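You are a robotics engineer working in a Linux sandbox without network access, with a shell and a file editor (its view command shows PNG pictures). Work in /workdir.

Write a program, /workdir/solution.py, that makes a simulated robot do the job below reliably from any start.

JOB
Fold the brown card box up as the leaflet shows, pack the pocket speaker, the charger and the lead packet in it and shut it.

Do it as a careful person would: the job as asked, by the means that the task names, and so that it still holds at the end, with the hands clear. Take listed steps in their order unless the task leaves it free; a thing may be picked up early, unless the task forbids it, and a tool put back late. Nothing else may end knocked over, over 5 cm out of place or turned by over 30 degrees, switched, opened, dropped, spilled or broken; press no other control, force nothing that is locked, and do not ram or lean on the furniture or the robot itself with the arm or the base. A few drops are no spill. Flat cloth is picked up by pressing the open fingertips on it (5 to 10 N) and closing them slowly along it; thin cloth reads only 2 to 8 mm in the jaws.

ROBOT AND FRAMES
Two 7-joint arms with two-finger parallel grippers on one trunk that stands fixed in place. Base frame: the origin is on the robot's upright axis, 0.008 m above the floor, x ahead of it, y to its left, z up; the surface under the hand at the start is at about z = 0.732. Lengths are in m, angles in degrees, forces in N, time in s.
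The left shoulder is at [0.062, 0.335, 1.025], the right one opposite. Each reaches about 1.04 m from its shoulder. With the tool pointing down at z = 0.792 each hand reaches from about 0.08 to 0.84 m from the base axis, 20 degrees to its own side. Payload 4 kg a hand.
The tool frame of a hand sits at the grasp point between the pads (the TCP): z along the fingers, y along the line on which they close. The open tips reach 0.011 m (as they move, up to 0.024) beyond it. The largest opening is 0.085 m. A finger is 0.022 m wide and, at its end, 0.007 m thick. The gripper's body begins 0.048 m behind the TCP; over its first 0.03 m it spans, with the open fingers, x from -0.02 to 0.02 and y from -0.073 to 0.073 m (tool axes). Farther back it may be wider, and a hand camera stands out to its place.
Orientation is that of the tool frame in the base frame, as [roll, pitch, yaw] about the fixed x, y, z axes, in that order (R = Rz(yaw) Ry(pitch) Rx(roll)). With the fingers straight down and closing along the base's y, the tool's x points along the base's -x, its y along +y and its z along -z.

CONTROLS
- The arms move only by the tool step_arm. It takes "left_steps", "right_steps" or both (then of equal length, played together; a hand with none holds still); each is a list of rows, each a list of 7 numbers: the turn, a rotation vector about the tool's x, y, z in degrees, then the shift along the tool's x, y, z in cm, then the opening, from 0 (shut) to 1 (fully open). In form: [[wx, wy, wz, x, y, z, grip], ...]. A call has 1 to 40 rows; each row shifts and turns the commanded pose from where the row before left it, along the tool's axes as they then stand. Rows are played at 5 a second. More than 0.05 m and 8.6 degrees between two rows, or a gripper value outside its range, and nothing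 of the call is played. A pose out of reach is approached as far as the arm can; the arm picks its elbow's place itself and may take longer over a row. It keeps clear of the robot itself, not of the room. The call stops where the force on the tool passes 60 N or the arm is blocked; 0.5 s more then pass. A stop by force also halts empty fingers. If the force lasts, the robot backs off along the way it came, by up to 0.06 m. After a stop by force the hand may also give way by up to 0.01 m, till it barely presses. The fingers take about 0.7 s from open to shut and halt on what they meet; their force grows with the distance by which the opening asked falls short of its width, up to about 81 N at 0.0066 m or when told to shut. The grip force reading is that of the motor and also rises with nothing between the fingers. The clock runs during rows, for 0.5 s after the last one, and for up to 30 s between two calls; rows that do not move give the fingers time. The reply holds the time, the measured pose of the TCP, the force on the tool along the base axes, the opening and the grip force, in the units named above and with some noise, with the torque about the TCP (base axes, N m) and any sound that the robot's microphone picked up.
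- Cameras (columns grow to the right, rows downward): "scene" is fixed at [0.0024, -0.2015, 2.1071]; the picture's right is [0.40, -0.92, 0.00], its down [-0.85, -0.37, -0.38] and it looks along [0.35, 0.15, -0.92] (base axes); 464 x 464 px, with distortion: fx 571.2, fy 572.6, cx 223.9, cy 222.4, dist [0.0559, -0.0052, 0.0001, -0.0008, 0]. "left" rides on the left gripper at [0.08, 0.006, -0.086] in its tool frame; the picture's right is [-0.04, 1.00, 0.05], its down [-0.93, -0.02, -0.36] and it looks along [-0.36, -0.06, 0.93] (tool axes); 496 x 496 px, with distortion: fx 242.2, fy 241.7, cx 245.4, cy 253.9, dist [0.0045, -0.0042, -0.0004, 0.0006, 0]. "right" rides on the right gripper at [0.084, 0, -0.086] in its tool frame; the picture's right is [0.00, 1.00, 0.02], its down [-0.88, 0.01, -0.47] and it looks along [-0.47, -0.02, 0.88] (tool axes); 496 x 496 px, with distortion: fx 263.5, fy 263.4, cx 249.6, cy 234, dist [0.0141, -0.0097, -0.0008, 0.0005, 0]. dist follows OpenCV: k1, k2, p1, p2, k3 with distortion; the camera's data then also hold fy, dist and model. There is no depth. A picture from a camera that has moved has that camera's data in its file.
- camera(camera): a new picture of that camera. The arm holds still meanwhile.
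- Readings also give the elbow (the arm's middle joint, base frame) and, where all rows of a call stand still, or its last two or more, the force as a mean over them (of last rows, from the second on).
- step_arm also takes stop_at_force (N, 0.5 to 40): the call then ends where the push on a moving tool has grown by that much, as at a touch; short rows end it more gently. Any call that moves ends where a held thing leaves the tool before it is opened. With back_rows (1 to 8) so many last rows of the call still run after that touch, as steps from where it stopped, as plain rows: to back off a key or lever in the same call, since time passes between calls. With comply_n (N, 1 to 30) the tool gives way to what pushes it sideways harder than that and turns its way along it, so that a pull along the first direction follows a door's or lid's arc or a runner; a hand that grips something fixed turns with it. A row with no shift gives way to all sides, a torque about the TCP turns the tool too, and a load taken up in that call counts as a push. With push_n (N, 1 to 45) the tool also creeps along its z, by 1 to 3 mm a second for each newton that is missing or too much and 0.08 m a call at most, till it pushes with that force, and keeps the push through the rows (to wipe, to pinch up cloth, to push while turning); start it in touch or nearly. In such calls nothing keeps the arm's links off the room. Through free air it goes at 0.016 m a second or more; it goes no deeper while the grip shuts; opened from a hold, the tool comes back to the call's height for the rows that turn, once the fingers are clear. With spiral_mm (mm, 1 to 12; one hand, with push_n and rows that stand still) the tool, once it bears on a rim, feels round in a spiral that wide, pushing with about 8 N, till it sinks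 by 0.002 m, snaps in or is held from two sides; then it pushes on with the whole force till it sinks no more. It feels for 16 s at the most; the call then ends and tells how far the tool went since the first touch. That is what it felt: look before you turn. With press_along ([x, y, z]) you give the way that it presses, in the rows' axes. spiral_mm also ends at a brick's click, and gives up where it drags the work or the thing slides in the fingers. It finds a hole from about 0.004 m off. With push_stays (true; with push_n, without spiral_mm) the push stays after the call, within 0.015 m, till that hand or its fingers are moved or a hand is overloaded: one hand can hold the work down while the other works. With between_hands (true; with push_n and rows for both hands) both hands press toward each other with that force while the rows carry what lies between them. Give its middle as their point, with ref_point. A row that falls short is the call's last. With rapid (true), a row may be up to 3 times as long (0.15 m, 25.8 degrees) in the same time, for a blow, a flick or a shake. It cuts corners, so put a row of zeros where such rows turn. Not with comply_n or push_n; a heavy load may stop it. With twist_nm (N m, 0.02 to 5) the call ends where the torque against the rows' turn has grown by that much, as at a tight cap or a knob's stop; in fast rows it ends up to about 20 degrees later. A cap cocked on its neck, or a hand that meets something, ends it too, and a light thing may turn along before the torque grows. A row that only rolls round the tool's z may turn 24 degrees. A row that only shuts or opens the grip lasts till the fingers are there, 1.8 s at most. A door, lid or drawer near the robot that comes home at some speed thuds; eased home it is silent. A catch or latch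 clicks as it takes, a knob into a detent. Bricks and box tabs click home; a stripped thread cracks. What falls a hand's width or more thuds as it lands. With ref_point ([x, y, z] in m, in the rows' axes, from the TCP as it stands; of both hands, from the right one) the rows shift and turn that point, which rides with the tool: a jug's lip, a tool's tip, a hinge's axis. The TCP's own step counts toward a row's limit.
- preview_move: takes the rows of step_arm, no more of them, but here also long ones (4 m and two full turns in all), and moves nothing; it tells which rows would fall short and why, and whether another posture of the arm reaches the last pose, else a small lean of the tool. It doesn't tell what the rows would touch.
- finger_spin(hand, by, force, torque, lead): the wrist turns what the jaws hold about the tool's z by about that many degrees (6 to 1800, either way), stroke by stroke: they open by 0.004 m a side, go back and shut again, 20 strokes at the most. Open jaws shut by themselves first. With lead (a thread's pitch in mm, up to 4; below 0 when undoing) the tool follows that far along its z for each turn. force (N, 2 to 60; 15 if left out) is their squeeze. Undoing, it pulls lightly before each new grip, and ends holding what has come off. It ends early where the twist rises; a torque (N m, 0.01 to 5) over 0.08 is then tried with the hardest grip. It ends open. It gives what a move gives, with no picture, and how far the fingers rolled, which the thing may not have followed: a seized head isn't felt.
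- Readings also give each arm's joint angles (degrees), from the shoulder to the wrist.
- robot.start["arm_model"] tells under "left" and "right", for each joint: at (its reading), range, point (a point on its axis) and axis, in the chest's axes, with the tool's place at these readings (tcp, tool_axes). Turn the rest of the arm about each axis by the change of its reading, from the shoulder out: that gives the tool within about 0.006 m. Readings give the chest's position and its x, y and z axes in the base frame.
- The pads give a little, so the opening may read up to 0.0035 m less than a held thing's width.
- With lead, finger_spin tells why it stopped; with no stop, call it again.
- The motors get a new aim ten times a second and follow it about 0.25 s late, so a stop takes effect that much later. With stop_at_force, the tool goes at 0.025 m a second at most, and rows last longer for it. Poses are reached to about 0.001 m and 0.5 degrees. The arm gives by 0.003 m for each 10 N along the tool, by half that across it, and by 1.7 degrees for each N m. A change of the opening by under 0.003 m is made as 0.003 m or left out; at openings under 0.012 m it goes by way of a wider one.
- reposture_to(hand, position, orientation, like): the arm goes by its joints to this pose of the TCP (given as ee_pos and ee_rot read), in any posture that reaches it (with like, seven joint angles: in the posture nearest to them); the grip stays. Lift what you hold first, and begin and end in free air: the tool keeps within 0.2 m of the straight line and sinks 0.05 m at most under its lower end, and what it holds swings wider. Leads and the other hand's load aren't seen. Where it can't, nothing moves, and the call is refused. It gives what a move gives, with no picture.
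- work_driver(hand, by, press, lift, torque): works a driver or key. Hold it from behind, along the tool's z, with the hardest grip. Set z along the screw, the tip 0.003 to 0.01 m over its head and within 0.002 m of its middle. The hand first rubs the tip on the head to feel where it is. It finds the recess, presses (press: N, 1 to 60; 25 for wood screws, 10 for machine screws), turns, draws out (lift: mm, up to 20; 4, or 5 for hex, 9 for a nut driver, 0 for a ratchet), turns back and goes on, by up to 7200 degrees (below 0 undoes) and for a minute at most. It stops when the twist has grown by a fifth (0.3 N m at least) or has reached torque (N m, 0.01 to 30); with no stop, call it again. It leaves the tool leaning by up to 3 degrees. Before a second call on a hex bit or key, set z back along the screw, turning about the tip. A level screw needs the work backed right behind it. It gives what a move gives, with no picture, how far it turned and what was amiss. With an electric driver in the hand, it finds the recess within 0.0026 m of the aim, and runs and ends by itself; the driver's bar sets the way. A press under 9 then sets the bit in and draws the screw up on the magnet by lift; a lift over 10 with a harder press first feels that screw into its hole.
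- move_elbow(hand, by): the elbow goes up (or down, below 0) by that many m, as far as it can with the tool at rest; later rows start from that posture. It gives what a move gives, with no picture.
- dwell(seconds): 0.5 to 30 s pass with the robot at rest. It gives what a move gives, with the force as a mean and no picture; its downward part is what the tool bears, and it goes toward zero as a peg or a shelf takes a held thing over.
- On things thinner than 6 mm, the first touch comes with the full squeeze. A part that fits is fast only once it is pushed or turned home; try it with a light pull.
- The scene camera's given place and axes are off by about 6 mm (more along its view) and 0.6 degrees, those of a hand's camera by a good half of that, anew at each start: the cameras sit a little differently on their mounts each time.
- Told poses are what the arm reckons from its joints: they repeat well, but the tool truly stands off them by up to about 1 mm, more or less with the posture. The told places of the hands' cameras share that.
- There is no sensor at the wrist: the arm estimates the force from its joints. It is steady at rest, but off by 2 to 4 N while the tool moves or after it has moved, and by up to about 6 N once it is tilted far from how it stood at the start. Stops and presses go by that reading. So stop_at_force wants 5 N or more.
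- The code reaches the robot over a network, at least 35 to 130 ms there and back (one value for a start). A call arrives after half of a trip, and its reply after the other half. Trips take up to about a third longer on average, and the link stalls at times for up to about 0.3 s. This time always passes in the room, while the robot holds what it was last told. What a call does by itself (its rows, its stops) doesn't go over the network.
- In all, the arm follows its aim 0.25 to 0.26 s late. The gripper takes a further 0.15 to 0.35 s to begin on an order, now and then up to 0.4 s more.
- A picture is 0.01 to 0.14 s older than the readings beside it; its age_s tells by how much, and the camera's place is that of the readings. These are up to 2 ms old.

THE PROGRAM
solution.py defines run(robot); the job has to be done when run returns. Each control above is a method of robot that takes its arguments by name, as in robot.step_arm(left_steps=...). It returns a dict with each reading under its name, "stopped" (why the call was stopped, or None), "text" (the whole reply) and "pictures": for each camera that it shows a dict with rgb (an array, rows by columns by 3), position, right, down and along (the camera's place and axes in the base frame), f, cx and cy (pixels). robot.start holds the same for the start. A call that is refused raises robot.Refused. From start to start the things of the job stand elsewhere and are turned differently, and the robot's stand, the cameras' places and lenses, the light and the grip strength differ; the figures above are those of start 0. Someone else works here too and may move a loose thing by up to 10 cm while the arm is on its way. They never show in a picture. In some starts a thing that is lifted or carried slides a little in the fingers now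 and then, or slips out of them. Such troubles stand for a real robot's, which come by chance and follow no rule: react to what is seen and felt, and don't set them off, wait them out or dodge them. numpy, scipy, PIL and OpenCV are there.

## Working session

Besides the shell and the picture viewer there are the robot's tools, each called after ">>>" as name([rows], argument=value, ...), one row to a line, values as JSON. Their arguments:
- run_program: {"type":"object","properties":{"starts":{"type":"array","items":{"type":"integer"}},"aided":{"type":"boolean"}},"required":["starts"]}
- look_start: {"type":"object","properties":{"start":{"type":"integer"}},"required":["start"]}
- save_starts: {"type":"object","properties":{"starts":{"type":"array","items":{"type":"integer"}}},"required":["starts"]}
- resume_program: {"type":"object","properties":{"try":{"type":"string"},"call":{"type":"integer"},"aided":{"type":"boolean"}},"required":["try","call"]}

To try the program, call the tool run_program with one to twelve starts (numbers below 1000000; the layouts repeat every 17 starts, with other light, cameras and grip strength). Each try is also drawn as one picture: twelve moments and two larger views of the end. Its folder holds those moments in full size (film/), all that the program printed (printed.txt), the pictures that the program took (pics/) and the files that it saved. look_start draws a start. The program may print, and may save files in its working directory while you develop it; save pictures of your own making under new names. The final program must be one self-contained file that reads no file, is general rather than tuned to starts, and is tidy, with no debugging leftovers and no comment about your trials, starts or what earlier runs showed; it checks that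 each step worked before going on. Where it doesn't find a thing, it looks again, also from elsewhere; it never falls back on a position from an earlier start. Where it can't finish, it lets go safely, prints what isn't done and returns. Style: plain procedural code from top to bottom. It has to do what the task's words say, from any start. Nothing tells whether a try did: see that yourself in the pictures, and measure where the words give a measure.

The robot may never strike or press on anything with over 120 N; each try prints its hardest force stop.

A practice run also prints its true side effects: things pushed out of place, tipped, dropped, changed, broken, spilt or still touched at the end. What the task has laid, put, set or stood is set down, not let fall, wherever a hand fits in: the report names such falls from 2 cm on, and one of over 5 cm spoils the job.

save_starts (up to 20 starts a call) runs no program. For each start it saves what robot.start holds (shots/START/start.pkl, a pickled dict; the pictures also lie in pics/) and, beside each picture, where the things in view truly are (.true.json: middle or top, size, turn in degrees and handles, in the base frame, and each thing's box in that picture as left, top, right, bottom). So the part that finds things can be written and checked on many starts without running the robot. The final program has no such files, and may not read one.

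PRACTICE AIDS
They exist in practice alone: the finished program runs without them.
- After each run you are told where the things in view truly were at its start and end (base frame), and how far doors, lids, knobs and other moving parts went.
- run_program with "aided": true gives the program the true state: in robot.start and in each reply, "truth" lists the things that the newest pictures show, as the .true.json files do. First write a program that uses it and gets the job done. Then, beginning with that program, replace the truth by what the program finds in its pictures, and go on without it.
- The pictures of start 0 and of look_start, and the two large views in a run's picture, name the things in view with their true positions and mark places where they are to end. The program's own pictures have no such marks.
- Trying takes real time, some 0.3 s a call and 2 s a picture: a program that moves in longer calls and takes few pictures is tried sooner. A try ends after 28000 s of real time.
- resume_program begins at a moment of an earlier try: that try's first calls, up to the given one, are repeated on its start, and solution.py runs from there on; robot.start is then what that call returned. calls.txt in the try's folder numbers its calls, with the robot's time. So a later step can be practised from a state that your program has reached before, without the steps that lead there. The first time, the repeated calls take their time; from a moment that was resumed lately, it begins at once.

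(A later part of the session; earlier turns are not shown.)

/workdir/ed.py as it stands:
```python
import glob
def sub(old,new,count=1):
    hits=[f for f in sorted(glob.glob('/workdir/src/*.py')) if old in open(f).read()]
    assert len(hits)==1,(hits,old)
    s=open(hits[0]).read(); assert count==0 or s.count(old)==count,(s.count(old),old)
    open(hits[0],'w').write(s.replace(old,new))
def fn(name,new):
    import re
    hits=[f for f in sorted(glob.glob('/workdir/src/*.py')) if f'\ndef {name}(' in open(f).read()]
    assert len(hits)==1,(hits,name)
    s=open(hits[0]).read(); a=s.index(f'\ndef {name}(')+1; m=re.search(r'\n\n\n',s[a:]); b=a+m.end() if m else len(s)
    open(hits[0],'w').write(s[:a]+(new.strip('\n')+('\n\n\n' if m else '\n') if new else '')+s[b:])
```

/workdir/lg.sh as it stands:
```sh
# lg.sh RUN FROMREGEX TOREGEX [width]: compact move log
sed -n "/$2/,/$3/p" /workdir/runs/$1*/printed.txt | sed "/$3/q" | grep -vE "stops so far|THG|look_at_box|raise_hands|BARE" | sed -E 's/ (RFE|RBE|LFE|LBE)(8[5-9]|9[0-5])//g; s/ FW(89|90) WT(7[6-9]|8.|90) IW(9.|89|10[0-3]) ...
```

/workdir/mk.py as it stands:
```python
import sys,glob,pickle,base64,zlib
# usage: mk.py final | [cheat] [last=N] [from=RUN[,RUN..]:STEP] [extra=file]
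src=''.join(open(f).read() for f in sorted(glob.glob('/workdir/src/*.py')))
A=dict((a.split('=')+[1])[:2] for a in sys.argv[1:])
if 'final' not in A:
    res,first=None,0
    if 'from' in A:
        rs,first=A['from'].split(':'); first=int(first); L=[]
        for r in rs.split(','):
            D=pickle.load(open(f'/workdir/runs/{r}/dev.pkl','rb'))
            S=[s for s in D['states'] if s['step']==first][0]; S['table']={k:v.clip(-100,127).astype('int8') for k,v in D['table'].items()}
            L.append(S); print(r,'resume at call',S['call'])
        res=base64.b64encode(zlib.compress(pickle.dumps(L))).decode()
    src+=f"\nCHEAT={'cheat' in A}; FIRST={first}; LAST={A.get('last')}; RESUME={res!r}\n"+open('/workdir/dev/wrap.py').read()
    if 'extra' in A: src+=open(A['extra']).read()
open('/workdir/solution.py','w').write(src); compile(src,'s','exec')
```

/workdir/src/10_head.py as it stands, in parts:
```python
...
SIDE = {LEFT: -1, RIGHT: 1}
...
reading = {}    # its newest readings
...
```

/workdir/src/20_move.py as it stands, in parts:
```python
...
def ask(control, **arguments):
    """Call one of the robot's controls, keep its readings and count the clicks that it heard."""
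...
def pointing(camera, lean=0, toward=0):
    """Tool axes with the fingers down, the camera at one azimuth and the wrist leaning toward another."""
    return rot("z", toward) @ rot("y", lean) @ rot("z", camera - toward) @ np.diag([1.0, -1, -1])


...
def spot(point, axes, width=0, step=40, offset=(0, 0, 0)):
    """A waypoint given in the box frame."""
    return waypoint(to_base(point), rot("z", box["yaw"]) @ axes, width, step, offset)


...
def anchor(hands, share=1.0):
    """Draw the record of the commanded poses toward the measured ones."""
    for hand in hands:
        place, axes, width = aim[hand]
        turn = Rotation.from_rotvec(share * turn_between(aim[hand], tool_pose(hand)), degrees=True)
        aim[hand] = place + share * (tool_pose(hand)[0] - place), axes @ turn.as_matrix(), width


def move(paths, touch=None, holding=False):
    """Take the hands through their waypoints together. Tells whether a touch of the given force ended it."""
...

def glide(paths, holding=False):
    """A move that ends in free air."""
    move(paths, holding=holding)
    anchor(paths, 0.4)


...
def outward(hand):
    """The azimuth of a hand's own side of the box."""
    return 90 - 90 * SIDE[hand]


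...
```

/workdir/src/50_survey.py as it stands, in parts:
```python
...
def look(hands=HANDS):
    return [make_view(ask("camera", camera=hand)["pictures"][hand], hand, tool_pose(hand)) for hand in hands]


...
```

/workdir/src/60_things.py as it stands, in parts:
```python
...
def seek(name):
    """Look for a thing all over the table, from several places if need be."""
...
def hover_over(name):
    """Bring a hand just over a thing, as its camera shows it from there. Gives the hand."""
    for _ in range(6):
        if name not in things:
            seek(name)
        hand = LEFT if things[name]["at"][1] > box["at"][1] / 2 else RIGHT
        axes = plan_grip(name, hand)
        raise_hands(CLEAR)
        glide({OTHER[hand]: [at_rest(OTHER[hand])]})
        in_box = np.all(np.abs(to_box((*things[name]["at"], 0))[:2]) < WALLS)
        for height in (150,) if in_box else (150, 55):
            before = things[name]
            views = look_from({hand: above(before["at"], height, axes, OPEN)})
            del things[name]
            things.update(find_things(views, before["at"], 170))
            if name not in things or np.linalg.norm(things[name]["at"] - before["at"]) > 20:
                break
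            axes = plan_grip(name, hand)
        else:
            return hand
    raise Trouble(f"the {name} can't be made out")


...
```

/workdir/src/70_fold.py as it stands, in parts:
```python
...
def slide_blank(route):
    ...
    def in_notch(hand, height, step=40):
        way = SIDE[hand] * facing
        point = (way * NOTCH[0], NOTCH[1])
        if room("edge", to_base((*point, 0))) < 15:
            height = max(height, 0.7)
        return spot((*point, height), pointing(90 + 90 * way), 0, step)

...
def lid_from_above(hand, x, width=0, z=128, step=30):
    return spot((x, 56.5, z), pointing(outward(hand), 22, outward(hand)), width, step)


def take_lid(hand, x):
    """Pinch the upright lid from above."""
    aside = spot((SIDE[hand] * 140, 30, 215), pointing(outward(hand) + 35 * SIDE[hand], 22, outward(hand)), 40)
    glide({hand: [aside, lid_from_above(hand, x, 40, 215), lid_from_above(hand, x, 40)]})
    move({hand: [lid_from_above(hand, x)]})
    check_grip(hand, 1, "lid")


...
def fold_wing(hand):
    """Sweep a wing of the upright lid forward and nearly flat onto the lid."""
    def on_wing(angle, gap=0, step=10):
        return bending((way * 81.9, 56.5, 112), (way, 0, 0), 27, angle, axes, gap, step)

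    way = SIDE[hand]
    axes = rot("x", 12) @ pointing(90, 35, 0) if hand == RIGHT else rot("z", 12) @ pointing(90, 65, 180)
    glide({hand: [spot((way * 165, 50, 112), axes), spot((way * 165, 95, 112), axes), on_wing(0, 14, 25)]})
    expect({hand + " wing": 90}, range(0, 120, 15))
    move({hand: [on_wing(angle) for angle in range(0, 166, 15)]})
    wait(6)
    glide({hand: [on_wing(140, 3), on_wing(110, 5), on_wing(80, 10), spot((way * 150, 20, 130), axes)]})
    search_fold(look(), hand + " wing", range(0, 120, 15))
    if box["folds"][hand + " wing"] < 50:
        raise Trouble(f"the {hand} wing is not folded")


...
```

View /workdir/tmp/b.png

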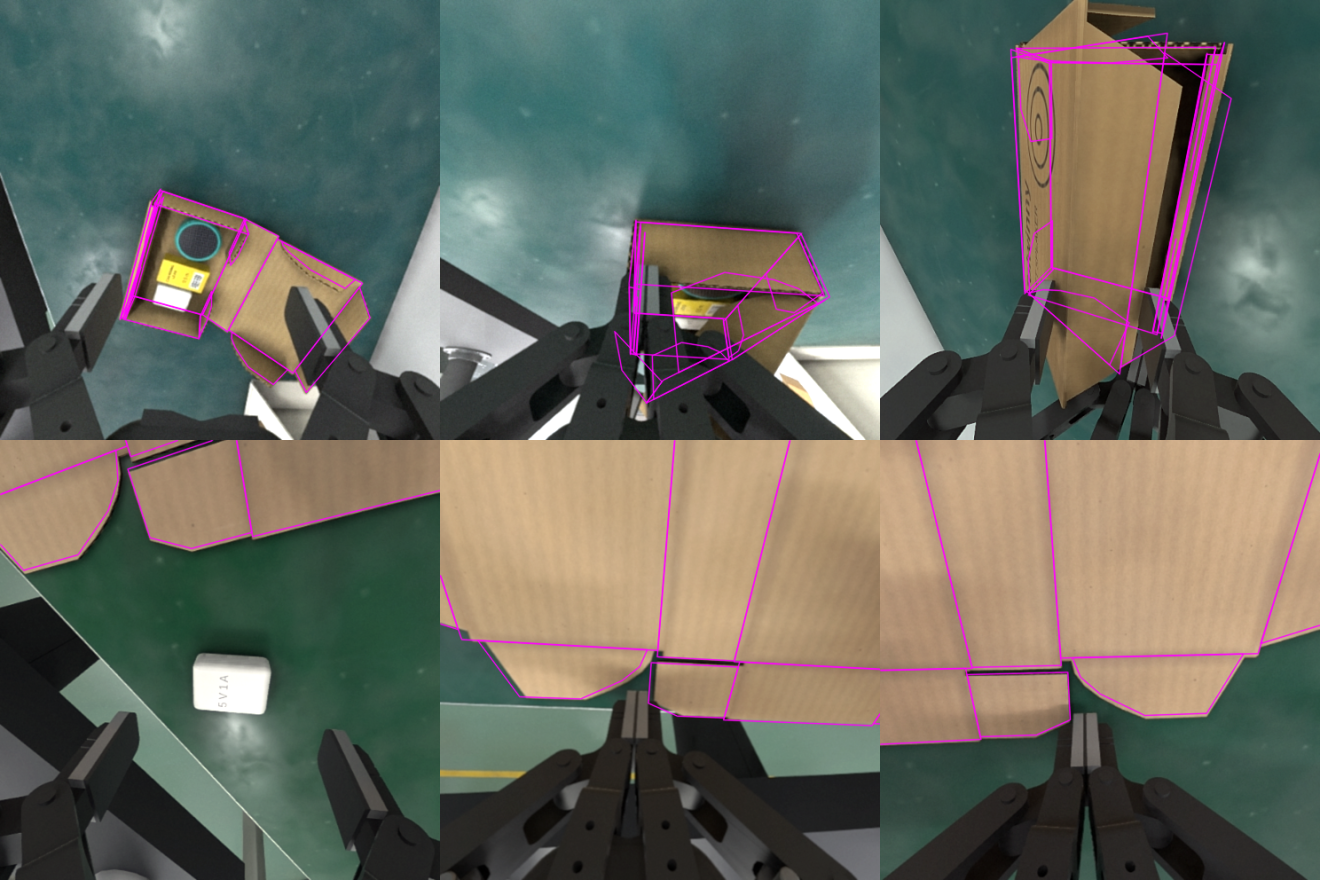

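```bash
cd /workdir && ./lg.sh 072_start126 'step 7' 'step 8' 170; sed -n 110,178p src/30_see.py; grep -n "def look" -A14 src/50_survey.py | head -60
```

```text
== step 7 fold_lid () call 302 t=555
LOC 305 [0.92] 422 238 255   0.1s
306 562 raise:1359 R[28 -54 14] e[0 1 0] F[-1 -1 0] w36.0/0 L[-149 131 98] e[-1 1 1] F[1 0 0] w40.4/0 |  
309 564 raise:1362 R[28 -53 14] e[0 0 0] F[0 -1 0] w9.6/32 |  
311 567 raise:1364 R[28 -58 42] e[0 0 0] F[0 -1 -1] w9.6/32 |  
312 570 raise:1365 L[-58 132 99] e[0 0 0] F[0 0 0] w2.8/26 |  
314 574 raise:1369 R[28 -55 14] e[0 2 -1] F[1 -5 1] w9.6/32 L[-58 57 90] e[0 -1 -1] F[1 3 2] w2.8/27 |  
316 580 raise:1372 R[27 -54 84] e[1 1 0] F[-1 -2 -2] w34.4/0 |  
317 584 take:1328 R[-6 63 146] e[-3 -7 -18] F[13 -1 21] w40.4/0 L[-66 55 63] e[8 2 25] F[-11 5 -13] w4.0/29 |  
318 585 take:1329 R[-6 58 137] e[-2 -2 -9] F[15 -2 20] w3.6/27 L[-68 55 57] e[10 2 30] F[-13 6 -13] w4.8/29 |  
320 589 raise:1374 L[-150 56 90] e[0 0 -1] F[0 0 0] w30.0/0 |  
321 593 fold:1399 L[-108 83 113] e[1 1 0] F[0 0 0] w0.0/26 |  
322 596 fold:1401 L[-54 35 109] e[0 1 0] F[-3 -3 -1] w0.0/26 |  
324 606 fold:1403 L[-150 21 130] e[0 -1 0] F[1 1 0] w0.0/26 |  
327 610 take:1328 L[-52 57 128] e[0 0 0] F[0 -2 1] w40.0/0 |  
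328 611 take:1329 L[-52 56 127] e[0 1 1] F[1 -3 1] w2.8/27 |  
330 617 pass:1413 R[53 54 120] e[1 2 8] F[0 2 -2] w3.2/27 |  
332 622 pass:1413 L[10 55 128] e[0 1 0] F[0 -3 -1] w2.8/27 |  
334 626 pass:1416 R[160 54 143] e[0 2 7] F[-2 1 -2] w30.0/0 |  
335 630 fold:1399 R[109 82 105] e[1 2 5] F[-3 -1 -4] w0.0/26 |  
336 634 fold:1401 R[59 32 102] e[-2 5 5] F[2 -3 -5] w0.0/26 |  
338 643 fold:1403 R[150 19 127] e[0 1 3] F[1 2 -1] w0.0/26 |  
341 647 take:1339 R[46 -59 16] e[-1 0 2] F[-1 0 0] w40.4/0 |  
342 648 take:1340 R[44 -57 18] e[1 2 0] F[1 -3 2] w9.6/32 |  
344 650 take:1342 R[44 -57 18] e[1 2 -5] F[4 -4 10] w9.6/32 |  
345 653 fold:1425 L[-26 56 160] e[1 1 -1] F[2 1 -2] w2.8/27 |  
347 660 fold:1429 L[-25 197 35] e[0 0 0] F[1 1 2] w2.8/26 |  
349 669 fold:1431 L[-25 112 144] e[0 1 -1] F[0 2 0] w2.8/27 |  
351 675 fold:1433 L[-26 100 181] e[1 1 -1] F[3 1 -1] w30.0/0 |  
352 677 leave:1346 R[45 -55 99] e[0 0 1] F[-3 -1 -2] w36.4/0 |  
LOC 356 [0.83] 424 250 255  BW27 FLA71 RW93 LW57 0.3s
== step 8 pack ('pocket speaker',) call 356 t=680

    box["folds"][panel] = float(max(angles, key=score))


def outline_points(view):
    """Points along the box's outline in a picture: their panels, flat places, pixels and outward ways."""
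    panels, points, alongs, outs = [], [], [], []
    for index, (name, (axes, shift)) in enumerate(panel_poses(box["folds"]).items()):
        eye = (to_box(camera_place(view)) - shift) @ axes
        corners = np.array([(x, y, CARD / 2) for x, y in PANELS[name][3]])
        for start, end in zip(corners, np.roll(corners, -1, axis=0)):
            length = np.linalg.norm(end - start)
            along = (end - start) / length
            out = vec(along[1], -along[0], 0)
            face = vec(0, 0, -np.sign((eye - start) @ out * (eye - start)[2]))
            for distance in np.arange(length / 2 % 3, length, 3):
                panels.append(index)
                points.append(start + along * distance + face * CARD / 2)
                alongs.append(along)
                outs.append(out + face)
    panels, points = np.array(panels), np.array(points)
    places, ahead, outside = (project(view, folded(panels, points + step)) for step in (0, alongs, outs))
    ways = (ahead - places)[:, ::-1] * (1, -1)
    ways *= np.sign((ways * (outside - places)).sum(axis=1, keepdims=True))
    ways /= np.linalg.norm(ways, axis=1, keepdims=True) + 1e-9
    covered = (box_mask(view, box["folds"]) | view["fingers"]).astype(np.float32)
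    free = pixels(covered, places[:, None] + ways[:, None] * vec(2.5, 4, 6, 8)[:, None], 1).max(axis=1) < 0.5
    return panels[free], points[free], places[free], ways[free]


def find_edges(view, span):
    """The outline's points, each moved to the nearest edge of card within a span, and which of them have one."""
    panels, points, places, ways = outline_points(view)
    if not len(points):
        return panels, points, places, ways, np.zeros(0, bool)
    offsets = np.arange(-span - 3, span + 3.1, 0.25)
    lines = places[:, None] + ways[:, None] * offsets[:, None]
    card = pixels(view["card"], lines)
    fall = -ndimage.gaussian_filter1d(pixels(view["rgb"], lines)[..., 0], 3, axis=1, order=1)[:, 12:-12]
    fall *= (card[:, :-24] > 0.5) & (card[:, 24:] < -0.5)
    places = places + ways * offsets[12 + fall.argmax(axis=1), None]
    return panels, points, places, ways, fall.max(axis=1) > 0.3


def fit_box(views, loose=(), calibrate=False):
    """Fit the box's pose, its loose creases and, if asked, the cameras' mounting errors to the pictures.

    Gives the share of the outline that then lies on an edge.
    """
    def misses(values):
        set_box(*values[:3])
        box["folds"].update(zip(loose, values[3:]))
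        for hand, error in zip(HANDS, values[3 + len(loose):].reshape(-1, 6)):
            eyes[hand]["error"] = error
        return np.concatenate([((project(view, folded(panels, points)) - places) * ways).sum(axis=1)[found]
                               for view, (panels, points, places, ways, found) in zip(views, edges)])

    start = vec(*box_pose(), *[box["folds"][panel] for panel in loose], *np.zeros(12 * calibrate))
    weights = vec(0.05, 0.05, 0.1, *[0.15] * len(loose), *[0.6, 0.6, 0.6, 5, 5, 5] * 2 * calibrate)
    leeway = vec(*[np.inf] * 3, *[12] * len(loose), *[np.inf] * 12 * calibrate)
    values = start
    for span in (14, 8, 4, 2.5):
        edges = [find_edges(view, span) for view in views]
        values = least_squares(lambda trial: np.append(misses(trial), (trial - start) * weights), values,
                               bounds=(start - leeway, start + leeway), loss="cauchy", f_scale=span / 3, max_nfev=12).x
        close = np.abs(misses(values)) < 1.5
    return close.sum() / max(60, sum(len(edge[0]) for edge in edges))


3:def look(hands=HANDS):
4-    return [make_view(ask("camera", camera=hand)["pictures"][hand], hand, tool_pose(hand)) for hand in hands]
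5-
6-
7:def look_from(poses):
8-    glide({hand: [pose] for hand, pose in poses.items()})
9-    return look(poses)
10-
11-
12-def overview(shift=0):
13-    """Pictures of the whole table: from behind toward the robot, and from the middle to both sides."""
14-    back = look_from({hand: above((540 - shift, -SIDE[hand] * (170 + shift)), 320, pointing(0, 15, 180), OPEN)
15-                      for hand in HANDS})
16-    return back + look_from({hand: above((430 + shift, -SIDE[hand] * (250 + shift)), 320,
17-                                         pointing(90 * SIDE[hand], 15, 90 * SIDE[hand]), OPEN) for hand in HANDS})
18-
19-
20-def over_box(hand, shift=(0, 0), height=CLEAR):
21-    """Where a hand looks down on the box from its own side."""
--
73:def look_at_box(shift):
74-    return look_from({hand: over_box(hand, shift, CLEAR + np.linalg.norm(shift)) for hand in HANDS})
75-
76-
77-def inspect_box():
78-    """Look at the box from above, measure where and how it lies, and note the things beside it."""
79-    raise_hands(CLEAR - 60)
80-    for shift in ((0, 0), (-50, 0), (0, 70), (0, -70)):
81-        views = look_at_box(shift)
82-        if locate_box(views):
83-            things.update(find_things(views, box["at"], 350))
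84-            return views
85-    raise Trouble("the box is not to be seen")
86-
87-
```

```bash
cd /workdir && cat > tmp/x.py <<'E'

def take_lid(hand, x):
    aside = spot((SIDE[hand] * 140, 30, 215), pointing(outward(hand) + 35 * SIDE[hand], 22, outward(hand)), 40)
    look()
    glide({hand: [aside]}); look()
    glide({hand: [lid_from_above(hand, x, 40, 215)]}); look(); ask("camera", camera="scene")
    for z in (190,170,150,128):
        glide({hand: [lid_from_above(hand, x, 40, z)]}); look()
    raise RuntimeError
E
python3 mk.py from=072_start126:7 extra=tmp/x.py; for r in runs/072* runs/071* runs/067*; do echo $(basename $r) $(grep 'take_lid:' $r/printed.txt | head -3 | awk 'NR!=2' | sed -E 's/^[^[]*\[([^]]*)\] e\[([^]]*)\] F\[([^]]*)\] (w[^ ]*).*/e\2 F\3 |/'); done | grep F | awk '{printf "%s%s", $0, (NR%2?"   ":"\n")}'
```

```text
072_start126 resume at call 302
072_start119 e0 -1 -1 F-1 -1 -0 | e0 -0 -1 F-1 2 2 |   072_start120 e-1 -0 -0 F0 -1 0 | e0 0 -0 F1 1 2 |
072_start122 e-0 0 0 F2 -0 0 | e-0 -0 0 F-0 2 1 |   072_start123 e0 -0 -0 F0 -0 1 | e0 -0 -0 F0 3 0 |
072_start126 e-3 -7 -18 F13 -1 21 | e0 -0 0 F0 -2 1 |   072_start127 e-0 0 -1 F-2 0 1 | e-0 -0 0 F-1 1 -0 |
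072_start130 e-0 0 -1 F1 -1 2 | e-1 -0 0 F2 2 -0 |   071_start102 e-0 0 -2 F-1 1 -1 | e-0 0 0 F-0 2 2 |
071_start104 e-0 -1 -1 F0 -1 1 | e0 -1 -0 F2 1 1 |   071_start106 e0 0 0 F-1 -1 1 | e0 -0 0 F0 2 -0 |
071_start107 e0 0 0 F-3 -0 0 | e1 -1 0 F1 -1 2 |   071_start110 e-1 -0 0 F0 -1 1 | e0 -1 0 F-1 1 -2 |
071_start112 e0 0 0 F2 -1 -0 | e-1 0 -0 F1 1 0 |   071_start113 e0 0 1 F3 1 3 | e0 -0 -1 F2 1 2 |
071_start114 e-1 -0 0 F1 -2 2 | e1 -1 0 F-0 0 -0 |   071_start115 e-0 -1 0 F-1 -5 1 | e-0 -1 -0 F-1 1 2 |
071_start116 e0 0 -1 F2 1 -1 | e-0 0 0 F-2 -1 1 |   071_start118 e-0 -0 -0 F1 2 2 | e-1 0 0 F-1 2 -1 |
067_start100 e-0 -0 -0 F-1 -1 -0 | e-0 -1 1 F1 -1 1 |   067_start101 e-0 -0 -0 F0 -0 0 | e0 0 1 F-3 0 -0 |
067_start68 e-0 -1 -0 F-1 0 -0 | e-0 0 0 F-0 1 -1 |   067_start75 e-1 -1 0 F-1 -2 -2 | e0 -0 1 F-1 -1 -1 |
067_start76 e-0 -0 -2 F-0 0 4 | e0 -0 0 F-2 -1 0 |   067_start82 e-0 0 -0 F-1 -1 1 | e0 -0 -1 F-1 1 -0 |
067_start86 e-0 0 0 F0 1 -0 | e-0 -0 -0 F1 -1 -0 |   067_start87 e0 -0 0 F-0 -2 -2 | e-1 -0 0 F0 0 0 |
067_start88 e0 -1 -0 F0 3 2 | e-1 0 1 F-2 -1 0 |   067_start90 e0 -0 -0 F1 -0 -1 | e-0 -0 1 F0 1 1 |
067_start91 e-0 -0 -0 F0 0 0 | e-1 -0 0 F-0 2 1 |   067_start94 e-0 0 -0 F1 -2 1 | e0 0 0 F-0 2 -2 |
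```

>>> resume_program(try="072_start126", call=302, aided=true)

```text
start 126: the program ran to its end; ended at 589 s after 35 calls; force stops 0; side effects: speaker box lid is still touched; speaker box left dust is still touched; picture: runs/074_start126/film.png
truly, at the start (base frame, m): brown card box middle [0.416, 0.137, 0.734], turned 104.0 degrees; pocket speaker middle [0.462, -0.221, 0.743], turned 131.0 degrees; brown card box inside top [0.414, 0.136, 0.735], turned 104.0 degrees; charger middle [0.247, 0.335, 0.742], turned -124.0 degrees; lead packet middle [0.462, 0.435, 0.741], turned 6.0 degrees; leaflet middle [0.658, -0.208, 0.865], turned -88.0 degrees; brown card box right front ear middle [0.469, 0.262, 0.734], turned to -0.0 degrees (shut 90.0, open 0.0); brown card box right side middle [0.389, 0.243, 0.734], turned to 0.0 degrees (shut 90.0, open 0.0); wash basket middle [0.667, -0.64, 0.772], turned -85.0 degrees; brown card box right back ear middle [0.313, 0.224, 0.734], turned to 0.0 degrees (shut 90.0, open 0.0); brown card box inner wall middle [0.542, 0.168, 0.734], turned to -0.0 degrees (shut 90.0, open 0.0); brown card box wall top middle [0.518, 0.162, 0.734], turned to -0.0 degrees (shut 90.0, open 0.0); brown card box front wall middle [0.492, 0.156, 0.734], turned to -0.0 degrees (shut 90.0, open 0.0); brown card box left side middle [0.442, 0.031, 0.734], turned to -0.0 degrees (shut 90.0, open 0.0); brown card box left back ear middle [0.365, 0.012, 0.734], turned to 0.0 degrees (shut 90.0, open 0.0)
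truly, at the end (base frame, m): brown card box middle [0.416, 0.237, 0.734], turned -105.0 degrees; pocket speaker middle [0.462, -0.221, 0.743], turned 131.0 degrees; brown card box inside top [0.417, 0.237, 0.736], turned -105.0 degrees; charger middle [0.318, 0.467, 0.742], turned -134.0 degrees; lead packet middle [0.46, 0.509, 0.741], turned 6.0 degrees; brown card box left lid wing middle [0.501, 0.316, 0.833], turned to -0.1 degrees (shut 90.0, open 0.0); brown card box lid flap middle [0.476, 0.222, 0.9], turned to 0.0 degrees (shut 90.0, open 0.0); brown card box lid middle [0.476, 0.222, 0.831], turned to 6.2 degrees (shut 90.0, open 0.0); brown card box left back ear middle [0.483, 0.282, 0.756], turned to 89.7 degrees (shut 90.0, open 0.0); brown card box left side middle [0.438, 0.321, 0.757], turned to 90.2 degrees (shut 90.0, open 0.0); brown card box back wall middle [0.473, 0.222, 0.757], turned to 83.4 degrees (shut 90.0, open 0.0); brown card box right lid wing middle [0.451, 0.127, 0.834], turned to 0.0 degrees (shut 90.0, open 0.0); brown card box right back ear middle [0.452, 0.164, 0.757], turned to 89.4 degrees (shut 90.0, open 0.0); brown card box wall top middle [0.364, 0.251, 0.779], turned to 92.1 degrees (shut 90.0, open 0.0); brown card box inner wall middle [0.368, 0.25, 0.757], turned to 87.0 degrees (shut 90.0, open 0.0); brown card box front wall middle [0.361, 0.252, 0.757], turned to 89.4 degrees (shut 90.0, open 0.0)
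truly, parts that move: brown card box right front ear turns from 90 (shut) to 0 (open) degrees: -0 at the start, -0.2 to 150.4 on the way, 89.6 at the end; brown card box right side turns from 90 (shut) to 0 (open) degrees: 0 at the start, 0 to 134.3 on the way, 89.7 at the end; brown card box right back ear turns from 90 (shut) to 0 (open) degrees: 0 at the start, -0.2 to 152.4 on the way, 89.4 at the end; brown card box inner wall turns from 90 (shut) to 0 (open) degrees: -0 at the start, -7.2 to 108.4 on the way, 87 at the end; brown card box wall top turns from 90 (shut) to 0 (open) degrees: -0 at the start, -0 to 96.8 on the way, 92.1 at the end; brown card box front wall turns from 90 (shut) to 0 (open) degrees: -0 at the start, -0 to 90.6 on the way, 89.4 at the end; brown card box left side turns from 90 (shut) to 0 (open) degrees: -0 at the start, -0 to 135.9 on the way, 90.2 at the end; brown card box left back ear turns from 90 (shut) to 0 (open) degrees: 0 at the start, -3 to 153.8 on the way, 89.7 at the end
```

```bash
cd /workdir && ./lg.sh 074_start126 'step 7' 'END' 210 | grep take; cd runs/074_start126/pics; ls *.png | tail -16 | tr '\n' ' '; python3 -c "
from PIL import Image
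import glob
fs=sorted(glob.glob('*.png'))[-15:]
fs=[fs[i] for i in (2,3,4,5,6,8)]
W=Image.new('RGB',(400*3,400*2))
for i,f in enumerate(fs): W.paste(Image.open(f).resize((400,400)),(i%3*400,i//3*400))
W.save('/workdir/tmp/b.png')"
```

```text
319 583 take:1656 R[140 29 215] e[0 1 0] F[-1 -1 -2] w40.4/0 | FW89 WT92 IW87 BW84 LID6 err[1.9 -5.5 0.6 -0.3]
322 585 take:1657 R[-9 56 214] e[1 0 1] F[0 -1 -2] w40.4/0 | FW89 WT92 IW87 BW84 LID6 err[1.9 -5.5 0.6 -0.3]
326 586 take:1659 R[-7 57 191] e[-1 0 -1] F[-1 -1 0] w40.4/0 | FW89 WT92 IW87 BW84 LID6 err[1.9 -5.5 0.6 -0.3]
329 587 take:1659 R[-8 57 170] e[0 0 0] F[-1 1 -3] w40.4/0 | FW89 WT92 IW87 BW84 LID6 err[1.9 -5.5 0.6 -0.3]
332 588 take:1659 R[-7 57 150] e[-1 -1 0] F[-2 1 -2] w40.4/0 | FW89 WT92 IW87 BW83 LID6 err[1.9 -5.5 0.6 -0.3]
335 589 take:1659 R[-9 56 128] e[1 0 0] F[-1 -1 -1] w40.4/0 | FW89 WT92 IW87 BW83 LID6 err[1.9 -5.5 0.6 -0.3]
    take_lid(RIGHT, -8)
  File "solution.py", line 1660, in take_lid
353_right.png 363_left.png 364_right.png 366_left.png 367_right.png 369_left.png 370_right.png 371_scene.png 373_left.png 374_right.png 376_left.png 377_right.png 379_left.png 380_right.png 382_left.png 383_right.png 
```

View /workdir/tmp/b.png

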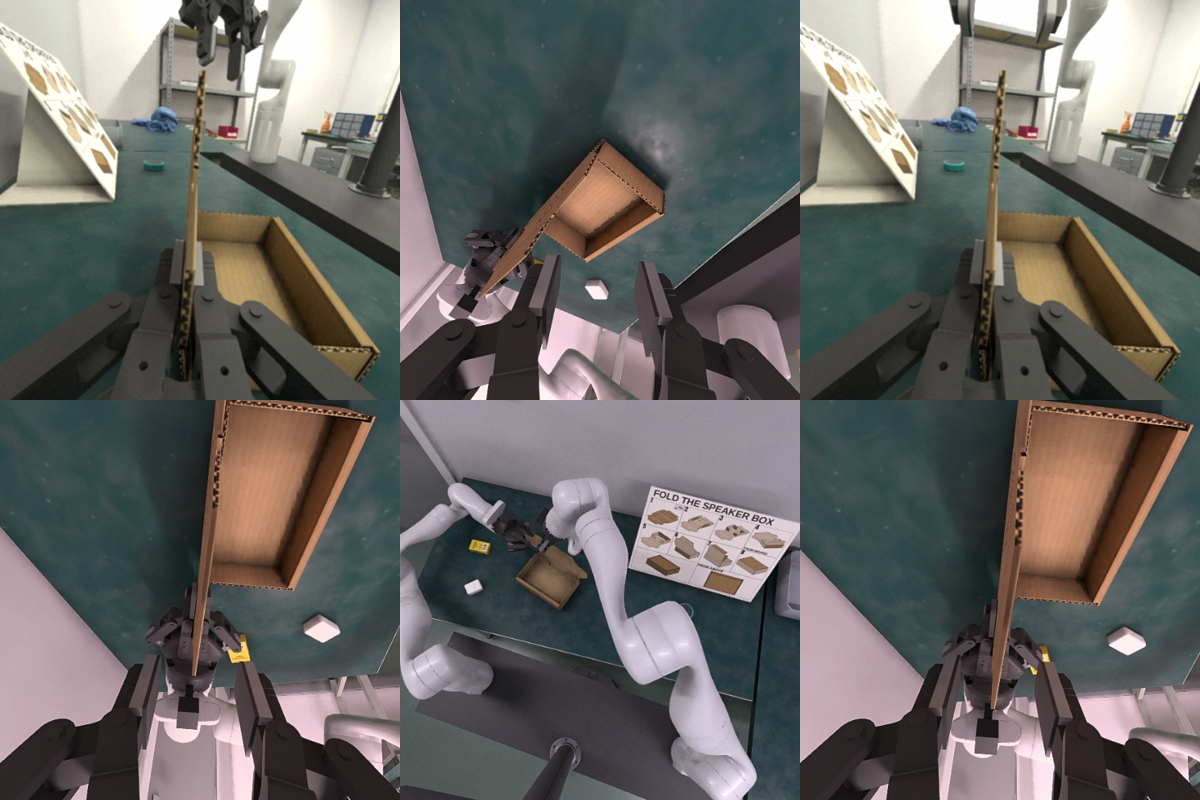

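```bash
cd /workdir && for r in runs/072* runs/071* runs/067* runs/066*; do grep -h '^LOC.*FLA' $r/printed.txt | head -1 | sed -E 's/.*(FLA[^ ]*) (RW[^ ]*) (LW[^ ]*).*/\1,\2,\3/'; done | tr '\n' ' '; cat > tmp/e.py <<'E'
from ed import *
fn('glide','''def glide(paths, holding=False):
    """A move that ends in free air, where the measured poses tell how far the record has drifted."""
    move({hand: path + path[-1:] for hand, path in paths.items()}, holding=holding)
    anchor([hand for hand in paths if np.linalg.norm(reading[hand + "_force"]) < 8], 0.4)
''')
sub('''    glide({hand: [aside, lid_from_above(hand, x, 40, 215), lid_from_above(hand, x, 40)]})
''','''    glide({hand: [aside, lid_from_above(hand, x, 40, 215)]})
    glide({hand: [lid_from_above(hand, x, 40, step=15)]})
''')
sub('''for angle in range(0, 166, 15)]})''','''for angle in range(0, 169, 14)]})''')
sub('''    for _ in range(6):
        if name not in things:
            seek(name)
        hand''','''    for heights in ((150, 55), (130, 75), (185, 100), (150, 150), (130, 55), (200, 130)):
        if name not in things:
            seek(name)
        hand''')
sub('''for height in (150,) if in_box else (150, 55):''','''for height in heights[:1] if in_box else heights:''')
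sub('''            height = max(height, 0.7)''','''            height = max(height, -0.4)''')
E
PYTHONPATH=. python3 tmp/e.py; grep -h '^LOC\|slide_blank:10[67][56]' runs/071_start112/printed.txt | head -22 | cut -c1-130; python3 mk.py from=072_start129:1 last=2
```

```text
FLA73,RW93,LW82 FLA72,RW90,LW88 FLA71,RW93,LW85 FLA70,RW87,LW92 FLA71,RW93,LW57 FLA70,RW89,LW83 FLA71,RW96,LW90 FLA72,RW93,LW87 FLA72,RW90,LW93 FLA71,RW93,LW87 FLA72,RW87,LW93 FLA70,RW90,LW90 FLA71,RW94,LW93 FLA72,RW93,LW94 FLA68,RW93,LW92 FLA72,RW91,LW87 FLA71,RW93,LW91 FLA72,RW89,LW90 FLA71/68,RW89/90,LW88/90 FLA71/68,RW93/95,LW86/88 FLA72/68,RW94/92,LW94/96 FLA72/68,RW90/92,LW89/90 FLA71/68,RW91/92,LW89/90 FLA71/68,RW91/92,LW91/93 FLA71/68,RW92/92,LW87/89 FLA72/68,RW89/89,LW92/92 FLA72/68,RW91/91,LW87/90 FLA72/68,RW85/89,LW90/93 FLA69/68,RW91/93,LW93/89 FLA71/68,RW93/93,LW86/89 FLA71/68,RW93/90,LW72/92 FLA71/68,RW85/89,LW89/92 FLA73/68,RW88/90,LW88/90 FLA72/68,RW91/92,LW89/90 FLA71/68,RW89/90,LW89/90 FLA72/68,RW93/90,LW92/91 FLA72/68,RW93/91,LW92/90 FLA71/68,RW91/92,LW90/92 FLA72/68,RW98/95,LW88/88 LOC 22 [0.99] 488 30 1   0.1s
LOC 67 [0.99] 488 30 1   0.1s
LOC 78 [0.97] 464 18 1   0.1s
LOC 88 [0.99] 465 19 1   0.1s
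LOC 98 [0.98] 465 19 1   0.1s
LOC 108 [0.99] 466 21 -0   0.1s
LOC 123 [0.94] 479 158 -90   0.1s
LOC 126 [0.93] 480 158 -90   0.1s
LOC 142 [0.93] 480 158 -90  RS83 0.2s
LOC 145 [0.92] 480 158 -90  RS83 0.2s
LOC 165 [0.92] 482 159 -90  RS82 LS82 0.2s
LOC 168 [0.93] 482 159 -90  RS82 LS82 0.2s
LOC 185 [0.89] 482 159 -90  RS75 RFE90 RBE92 LS83 0.3s
LOC 188 [0.87] 482 159 -90  RS75 LS83 0.2s
LOC 205 [0.87] 483 160 -90  RS76 LS76 LFE94 LBE93 0.2s
LOC 208 [0.83] 483 160 -90  RS76 LS77 0.2s
LOC 242 [0.95] 485 159 -90  FW89 RS92 LS92 0.2s
LOC 245 [0.93] 485 160 -90   0.1s
LOC 296 [0.93] 485 160 -90  BW27 FLA71 RW94 LW93 0.3s
LOC 299 [0.89] 485 160 -90  BW27 0.2s
LOC 326 [0.91] 485 160 -90  BW27 0.2s
LOC 329 [0.9] 485 160 -90  BW27 0.2s
072_start129 resume at call 18
```

>>> resume_program(try="072_start129", call=18, aided=true)

```text
start 129: the program ran to its end; ended at 220 s after 118 calls; force stops 0; side effects: none; picture: runs/075_start129/film.png
truly, at the start (base frame, m): brown card box middle [0.487, 0.029, 0.744], turned 1.0 degrees; pocket speaker middle [0.512, 0.335, 0.752], turned -23.0 degrees; brown card box inside top [0.487, 0.031, 0.745], turned 1.0 degrees; charger middle [0.645, 0.251, 0.752], turned -104.0 degrees; lead packet middle [0.448, -0.256, 0.751], turned 144.0 degrees; brown card box inner wall middle [0.489, -0.102, 0.744], turned to 0.0 degrees (shut 90.0, open 0.0); brown card box wall top middle [0.489, -0.076, 0.744], turned to -0.0 degrees (shut 90.0, open 0.0); brown card box front wall middle [0.488, -0.05, 0.744], turned to -0.0 degrees (shut 90.0, open 0.0); brown card box right front ear middle [0.597, -0.051, 0.744], turned to -0.0 degrees (shut 90.0, open 0.0); leaflet middle [0.662, -0.358, 0.875], turned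 -96.0 degrees; brown card box left front ear middle [0.379, -0.055, 0.744], turned to -0.0 degrees (shut 90.0, open 0.0); brown card box right side middle [0.596, 0.031, 0.744], turned to 0.0 degrees (shut 90.0, open 0.0); brown card box lid flap middle [0.483, 0.252, 0.744], turned to 0.0 degrees (shut 90.0, open 0.0); brown card box left side middle [0.378, 0.027, 0.744], turned to 0.0 degrees (shut 90.0, open 0.0); brown card box lid middle [0.485, 0.182, 0.744], turned to -0.0 degrees (shut 90.0, open 0.0); brown card box left lid wing middle [0.386, 0.183, 0.744], turned to 0.0 degrees (shut 90.0, open 0.0)
truly, at the end (base frame, m): brown card box middle [0.479, 0.159, 0.744], turned -90.0 degrees; pocket speaker middle [0.54, 0.392, 0.752], turned -26.0 degrees; brown card box inside top [0.481, 0.159, 0.745], turned -90.0 degrees; charger middle [0.664, 0.352, 0.752], turned -104.0 degrees; lead packet middle [0.448, -0.256, 0.751], turned 144.0 degrees; brown card box left side middle [0.48, 0.268, 0.744], turned to -0.0 degrees (shut 90.0, open 0.0); brown card box left back ear middle [0.558, 0.267, 0.744], turned to 0.2 degrees (shut 90.0, open 0.0); brown card box right side middle [0.478, 0.05, 0.744], turned to 0.0 degrees (shut 90.0, open 0.0); brown card box right back ear middle [0.557, 0.049, 0.744], turned to -0.1 degrees (shut 90.0, open 0.0); brown card box back wall middle [0.558, 0.158, 0.744], turned to -0.1 degrees (shut 90.0, open 0.0); brown card box left front ear middle [0.398, 0.268, 0.744], turned to 0.6 degrees (shut 90.0, open 0.0); brown card box right lid wing middle [0.634, 0.059, 0.744], turned to -0.0 degrees (shut 90.0, open 0.0); brown card box right front ear middle [0.396, 0.05, 0.744], turned to 0.1 degrees (shut 90.0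, open 0.0); brown card box left lid wing middle [0.635, 0.256, 0.744], turned to -0.0 degrees (shut 90.0, open 0.0); brown card box lid middle [0.632, 0.158, 0.744], turned to 0.1 degrees (shut 90.0, open 0.0); brown card box front wall middle [0.4, 0.159, 0.744], turned to 0.0 degrees (shut 90.0, open 0.0)
truly, parts that move: brown card box inner wall turns from 90 (shut) to 0 (open) degrees: 0 at the start, 0 to 0 on the way, 0 at the end; brown card box wall top turns from 90 (shut) to 0 (open) degrees: -0 at the start, -0 to -0 on the way, 0 at the end; brown card box front wall turns from 90 (shut) to 0 (open) degrees: -0 at the start, -0 to 0.1 on the way, 0 at the end; brown card box right front ear turns from 90 (shut) to 0 (open) degrees: -0 at the start, -0 to 0.1 on the way, 0.1 at the end; brown card box left front ear turns from 90 (shut) to 0 (open) degrees: -0 at the start, -0 to 0.6 on the way, 0.6 at the end; brown card box right side turns from 90 (shut) to 0 (open) degrees: 0 at the start, 0 to 0 on the way, 0 at the end; brown card box lid flap turns from 90 (shut) to 0 (open) degrees: 0 at the start, 0 to 0.1 on the way, 0.1 at the end; brown card box left side turns from 90 (shut) to 0 (open) degrees: 0 at the start, 0 to 0 on the way, -0 at the end
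```

```bash
cd /workdir && grep -h '^LOC\|trying\|slide_blank' runs/075_start129/printed.txt | head -30 | sed 's/w0.0\/[0-9]*//g; s/slide_blank//' | cut -c1-150; grep -h 'slide_blank' runs/071_start112/printed.txt | sed 's/w0.0\/[0-9]*//g; s/slide_blank//' | grep -v ' 10[0-9]\]' | cut -c1-150
```

```text
LOC 22 [0.99] 488 30 1 err[-0.8 -1.3 -0.1 0.3] t0  0.1s
the arm stopped: stopped in row 4 (left hand): the held thing left the tool; the commanded pose is now the measured one; trying again
LOC 48 [0.99] 488 30 1 err[-1.0 -1.3 -0.1 0.2] t0  0.1s
LOC 58 [0.99] 488 30 1 err[-0.9 -1.3 -0.1 0.2] t0  0.1s
LOC 107 [0.99] 488 30 1 err[-1.1 -1.4 -0.1 0.2] t0  0.1s
. 109 164 :1064 L[-115 114 13] e[0 -0 -1] F[2 1 -0]  R[116 114 14] e[-1 -0 -2] F[1 0 -1]  |  err[-1.1 -1.4 -0.1 0.2] t0
. 112 165 :1066 L[-115 113 0] e[0 0 -2] F[1 0 4]  R[116 114 0] e[-1 -0 -2] F[3 -1 2]  |  err[-1.1 -1.4 -0.1 0.2] t0
. 113 168 :1075 L[-115 113 0] e[-0 0 -2] F[2 -1 2]  R[116 113 0] e[-1 0 -2] F[3 -0 2]  |  err[9.6 -2.4 -0.1 2.2] t0
. 114 171 :1075 L[-116 113 0] e[1 0 -0] F[0 -0 1]  R[116 114 0] e[-1 -0 -2] F[2 -2 3]  |  err[12.3 -6.2 -0.1 3.2] t0
. 115 175 :1075 L[-115 113 0] e[0 0 -2] F[-5 -2 2]  R[116 113 0] e[-1 0 -2] F[1 2 4]  |  err[13.4 -5.9 -0.1 3.6] t0
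. 116 180 :1075 L[-116 114 0] e[1 -0 -2] F[-3 -4 4]  R[117 114 -0] e[-2 -1 -1] F[-1 4 2]  |  err[15.6 -7.0 -0.1 5.0] t0
. 117 182 :1075 L[-114 113 1] e[-0 1 -2] F[1 -1 4]  R[119 112 0] e[-4 2 -2] F[5 -1 3]  |  err[18.2 -8.3 -0.1 5.0] t0
. 118 185 :1075 L[-115 112 1] e[-0 1 -2] F[3 -3 3]  R[119 111 -0] e[-4 2 -1] F[4 -3 5]  |  err[17.7 -8.8 -0.1 5.0] t0
. 119 187 :1076 L[-141 111 100] e[0 1 -0] F[-0 -0 -1]  R[141 115 101] e[-1 1 -1] F[0 0 -0]  | RBE1 err[15.7 -8.9 -0.1 5.0] t0
LOC 123 [0.93] 476 157 -89 err[1.9 -1.3 -0.1 0.1] t0  0.1s
. 124 200 :1064 L[-115 113 11] e[-0 0 1] F[-0 -1 1]  R[116 113 13] e[-1 0 -1] F[-1 1 0]  | RBE1 err[1.9 -1.3 -0.1 0.1] t0
. 127 201 :1066 L[-115 113 1] e[-0 1 -2] F[1 -1 3]  R[115 113 0] e[-0 1 -2] F[1 -1 3]  | RBE1 err[1.9 -1.3 -0.1 0.1] t0
. 128 204 :1075 L[-116 112 1] e[1 1 -2] F[-2 -2 5]  R[115 114 0] e[-0 -0 -2] F[-0 1 3]  | RBE1 err[3.9 -2.1 -0.1 2.5] t0
. 129 207 :1075 L[-117 112 1] e[2 2 -2] F[-2 -1 4]  R[115 114 0] e[0 -0 -2] F[0 1 2]  |  err[6.0 -2.9 -0.1 3.0] t0
. 130 209 :1075 L[-113 113 1] e[-2 0 -2] F[2 -3 2]  R[116 112 0] e[-1 2 -2] F[3 -2 5]  |  err[10.8 -5.9 -0.1 3.0] t0
. 131 212 :1075 L[-113 113 1] e[-2 0 -2] F[2 -2 3]  R[117 112 0] e[-2 1 -2] F[4 -2 5]  |  err[13.5 -6.1 -0.1 3.0] t0
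. 132 214 :1076 L[-140 111 100] e[-0 0 0] F[-0 2 -1]  R[140 115 101] e[0 1 -1] F[1 -0 1]  | LFE1 err[11.4 -5.2 -0.1 4.0] t0
LOC 136 [0.94] 480 160 -90 err[1.0 -1.2 -0.1 0.4] t0  0.1s
. 68 108 :1059 L[-115 114 13] e[-0 -0 -1] F[0 -2 0]  R[115 113 12] e[-0 0 -0] F[1 -1 -1]  |  
. 71 109 :1061 L[-115 113 0] e[-0 0 -2] F[0 -0 4]  R[115 114 0] e[-0 -0 -2] F[1 0 2]  |  
. 72 112 :1070 L[-115 113 0] e[0 0 -2] F[1 1 4]  R[115 114 0] e[-0 -1 -2] F[2 1 2]  |  
. 73 114 :1070 L[-115 113 3] e[-0 1 -2] F[1 0 4]  R[116 113 0] e[-1 1 -2] F[5 1 3]  |  
. 79 134 :1059 L[-115 113 12] e[0 0 0] F[1 1 -0]  R[115 114 11] e[0 -0 1] F[0 -0 0]  |  
. 82 135 :1061 L[-115 113 1] e[-0 0 0] F[1 1 0]  R[115 114 0] e[-0 -0 -2] F[1 -1 2]  |  
. 83 138 :1070 L[-114 112 3] e[-1 1 -5] F[-3 0 9]  R[115 114 0] e[0 -0 -2] F[-0 -2 3]  |  
. 89 158 :1059 L[-116 114 12] e[1 -0 -0] F[1 1 1]  R[115 114 13] e[0 -0 -1] F[0 -1 -0]  |  
. 92 159 :1061 L[-115 114 2] e[-0 -1 -1] F[1 -1 3]  R[115 114 0] e[0 0 -2] F[-0 -1 3]  |  
. 93 162 :1070 L[-115 112 3] e[0 1 -4] F[-3 -1 11]  R[114 113 0] e[1 1 -2] F[-1 -1 3]  |  
. 99 182 :1059 L[-115 114 12] e[-0 -0 0] F[-0 2 1]  R[114 113 12] e[1 0 0] F[0 -0 -0]  |  
. 102 184 :1061 L[-115 113 1] e[-0 0 -0] F[-1 1 1]  R[115 113 0] e[0 0 -2] F[1 -0 2]  |  
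. 103 186 :1070 L[-115 111 3] e[0 2 -5] F[-5 -3 11]  R[114 112 0] e[1 1 -2] F[-1 -0 2]  |  
. 109 206 :1059 L[-115 114 11] e[0 -1 1] F[-1 0 1]  R[115 113 13] e[-0 1 -1] F[2 1 -1]  |  
. 112 207 :1061 L[-114 114 2] e[-1 -0 -1] F[-1 -1 0]  R[115 114 0] e[-0 -0 -2] F[1 -0 3]  |  
. 113 210 :1070 L[-115 113 0] e[0 1 -2] F[-2 1 5]  R[115 114 0] e[-0 -0 -2] F[-1 0 3]  |  
. 114 212 :1070 L[-115 112 0] e[-0 1 -2] F[-3 -0 5]  R[116 113 0] e[-1 0 -2] F[-2 -1 3]  |  
. 115 217 :1070 L[-115 113 0] e[-0 0 -2] F[-1 -1 4]  R[115 114 0] e[-0 -0 -2] F[-1 3 3]  |  
. 116 222 :1070 L[-115 113 0] e[0 1 -2] F[-1 -1 3]  R[116 115 0] e[-1 -2 -2] F[-0 2 5]  |  
. 117 224 :1070 L[-115 113 0] e[0 0 -2] F[2 -1 4]  R[117 115 0] e[-2 -1 -2] F[3 -0 6]  |  
. 118 227 :1070 L[-115 114 -0] e[0 -0 -1] F[-0 -2 3]  R[118 116 0] e[-3 -2 -2] F[2 -0 5]  |  
```

```bash
cd /workdir && python3 mk.py from=072_start132,072_start134,072_start125:6 last=7
```

```text
072_start132 resume at call 162
072_start134 resume at call 166
072_start125 resume at call 164
```

>>> resume_program(try="072_start132", call=162, aided=true)

```text
start 132: the program ran to its end; ended at 400 s after 51 calls; force stops 0; side effects: none; picture: runs/076_start132/film.png
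truly, at the start (base frame, m): brown card box middle [0.452, 0.083, 0.735], turned -120.0 degrees; pocket speaker middle [0.598, 0.235, 0.744], turned 71.0 degrees; brown card box inside top [0.453, 0.082, 0.737], turned -120.0 degrees; charger middle [0.517, 0.339, 0.744], turned 125.0 degrees; lead packet middle [0.518, -0.254, 0.743], turned 162.0 degrees; brown card box left front ear middle [0.436, 0.218, 0.735], turned to -0.0 degrees (shut 90.0, open 0.0); brown card box left side middle [0.506, 0.177, 0.735], turned to 0.0 degrees (shut 90.0, open 0.0); brown card box right back ear middle [0.465, -0.051, 0.735], turned to 0.0 degrees (shut 90.0, open 0.0); brown card box right lid wing middle [0.537, -0.08, 0.735], turned to 0.0 degrees (shut 90.0, open 0.0); brown card box right side middle [0.397, -0.012, 0.735], turned to 0.0 degrees (shut 90.0, open 0.0); brown card box left back ear middle [0.574, 0.137, 0.735], turned to 0.0 degrees (shut 90.0, open 0.0); brown card box back wall middle [0.52, 0.043, 0.735], turned to -0.0 degrees (shut 90.0, open 0.0); brown card box lid middle [0.584, 0.006, 0.735], turned to -0.0 degrees (shut 90.0, open 0.0); brown card box right front ear middle [0.326, 0.029, 0.735], turned to -0.0 degrees (shut 90.0, open 0.0); brown card box front wall middle [0.383, 0.122, 0.735], turned to -0.0 degrees (shut 90.0, open 0.0); brown card box wall top middle [0.361, 0.135, 0.735], turned to -0.0 degrees (shut 90.0, open 0.0)
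truly, at the end (base frame, m): brown card box middle [0.455, 0.186, 0.735], turned -97.0 degrees; pocket speaker middle [0.655, 0.351, 0.744], turned 71.0 degrees; brown card box inside top [0.457, 0.185, 0.737], turned -97.0 degrees; charger middle [0.541, 0.384, 0.744], turned 125.0 degrees; lead packet middle [0.518, -0.254, 0.743], turned 162.0 degrees; brown card box left back ear middle [0.516, 0.244, 0.762], turned to 88.8 degrees (shut 90.0, open 0.0); brown card box left side middle [0.466, 0.275, 0.758], turned to 80.5 degrees (shut 90.0, open 0.0); brown card box right front ear middle [0.393, 0.127, 0.765], turned to 88.5 degrees (shut 90.0, open 0.0); brown card box left front ear middle [0.41, 0.254, 0.762], turned to 89.6 degrees (shut 90.0, open 0.0); brown card box wall top middle [0.351, 0.199, 0.735], turned to 0.0 degrees (shut 90.0, open 0.0); brown card box front wall middle [0.376, 0.195, 0.735], turned to -0.1 degrees (shut 90.0, open 0.0); brown card box inner wall middle [0.325, 0.202, 0.735], turned to 0.1 degrees (shut 90.0, open 0.0); brown card box back wall middle [0.534, 0.176, 0.735], turned to -0.1 degrees (shut 90.0, open 0.0); brown card box right side middle [0.443, 0.093, 0.757], turned to 73.2 degrees (shut 90.0, open 0.0); brown card box right back ear middle [0.499, 0.111, 0.764], turned to 89.9 degrees (shut 90.0, open 0.0); brown card box left lid wing middle [0.622, 0.264, 0.735], turned to 0.0 degrees (shut 90.0, open 0.0)
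truly, parts that move: brown card box left front ear turns from 90 (shut) to 0 (open) degrees: -0 at the start, -0 to 89.8 on the way, 89.6 at the end; brown card box left side turns from 90 (shut) to 0 (open) degrees: 0 at the start, 0 to 90 on the way, 80.5 at the end; brown card box right back ear turns from 90 (shut) to 0 (open) degrees: 0 at the start, 0 to 90.1 on the way, 89.9 at the end; brown card box right lid wing turns from 90 (shut) to 0 (open) degrees: 0 at the start, 0 to 0 on the way, 0 at the end; brown card box right side turns from 90 (shut) to 0 (open) degrees: 0 at the start, 0 to 73.2 on the way, 73.2 at the end; brown card box left back ear turns from 90 (shut) to 0 (open) degrees: 0 at the start, 0 to 88.9 on the way, 88.8 at the end; brown card box back wall turns from 90 (shut) to 0 (open) degrees: -0 at the start, -0.1 to -0 on the way, -0.1 at the end; brown card box lid turns from 90 (shut) to 0 (open) degrees: -0 at the start, -0 to 0.1 on the way, 0 at the end
```

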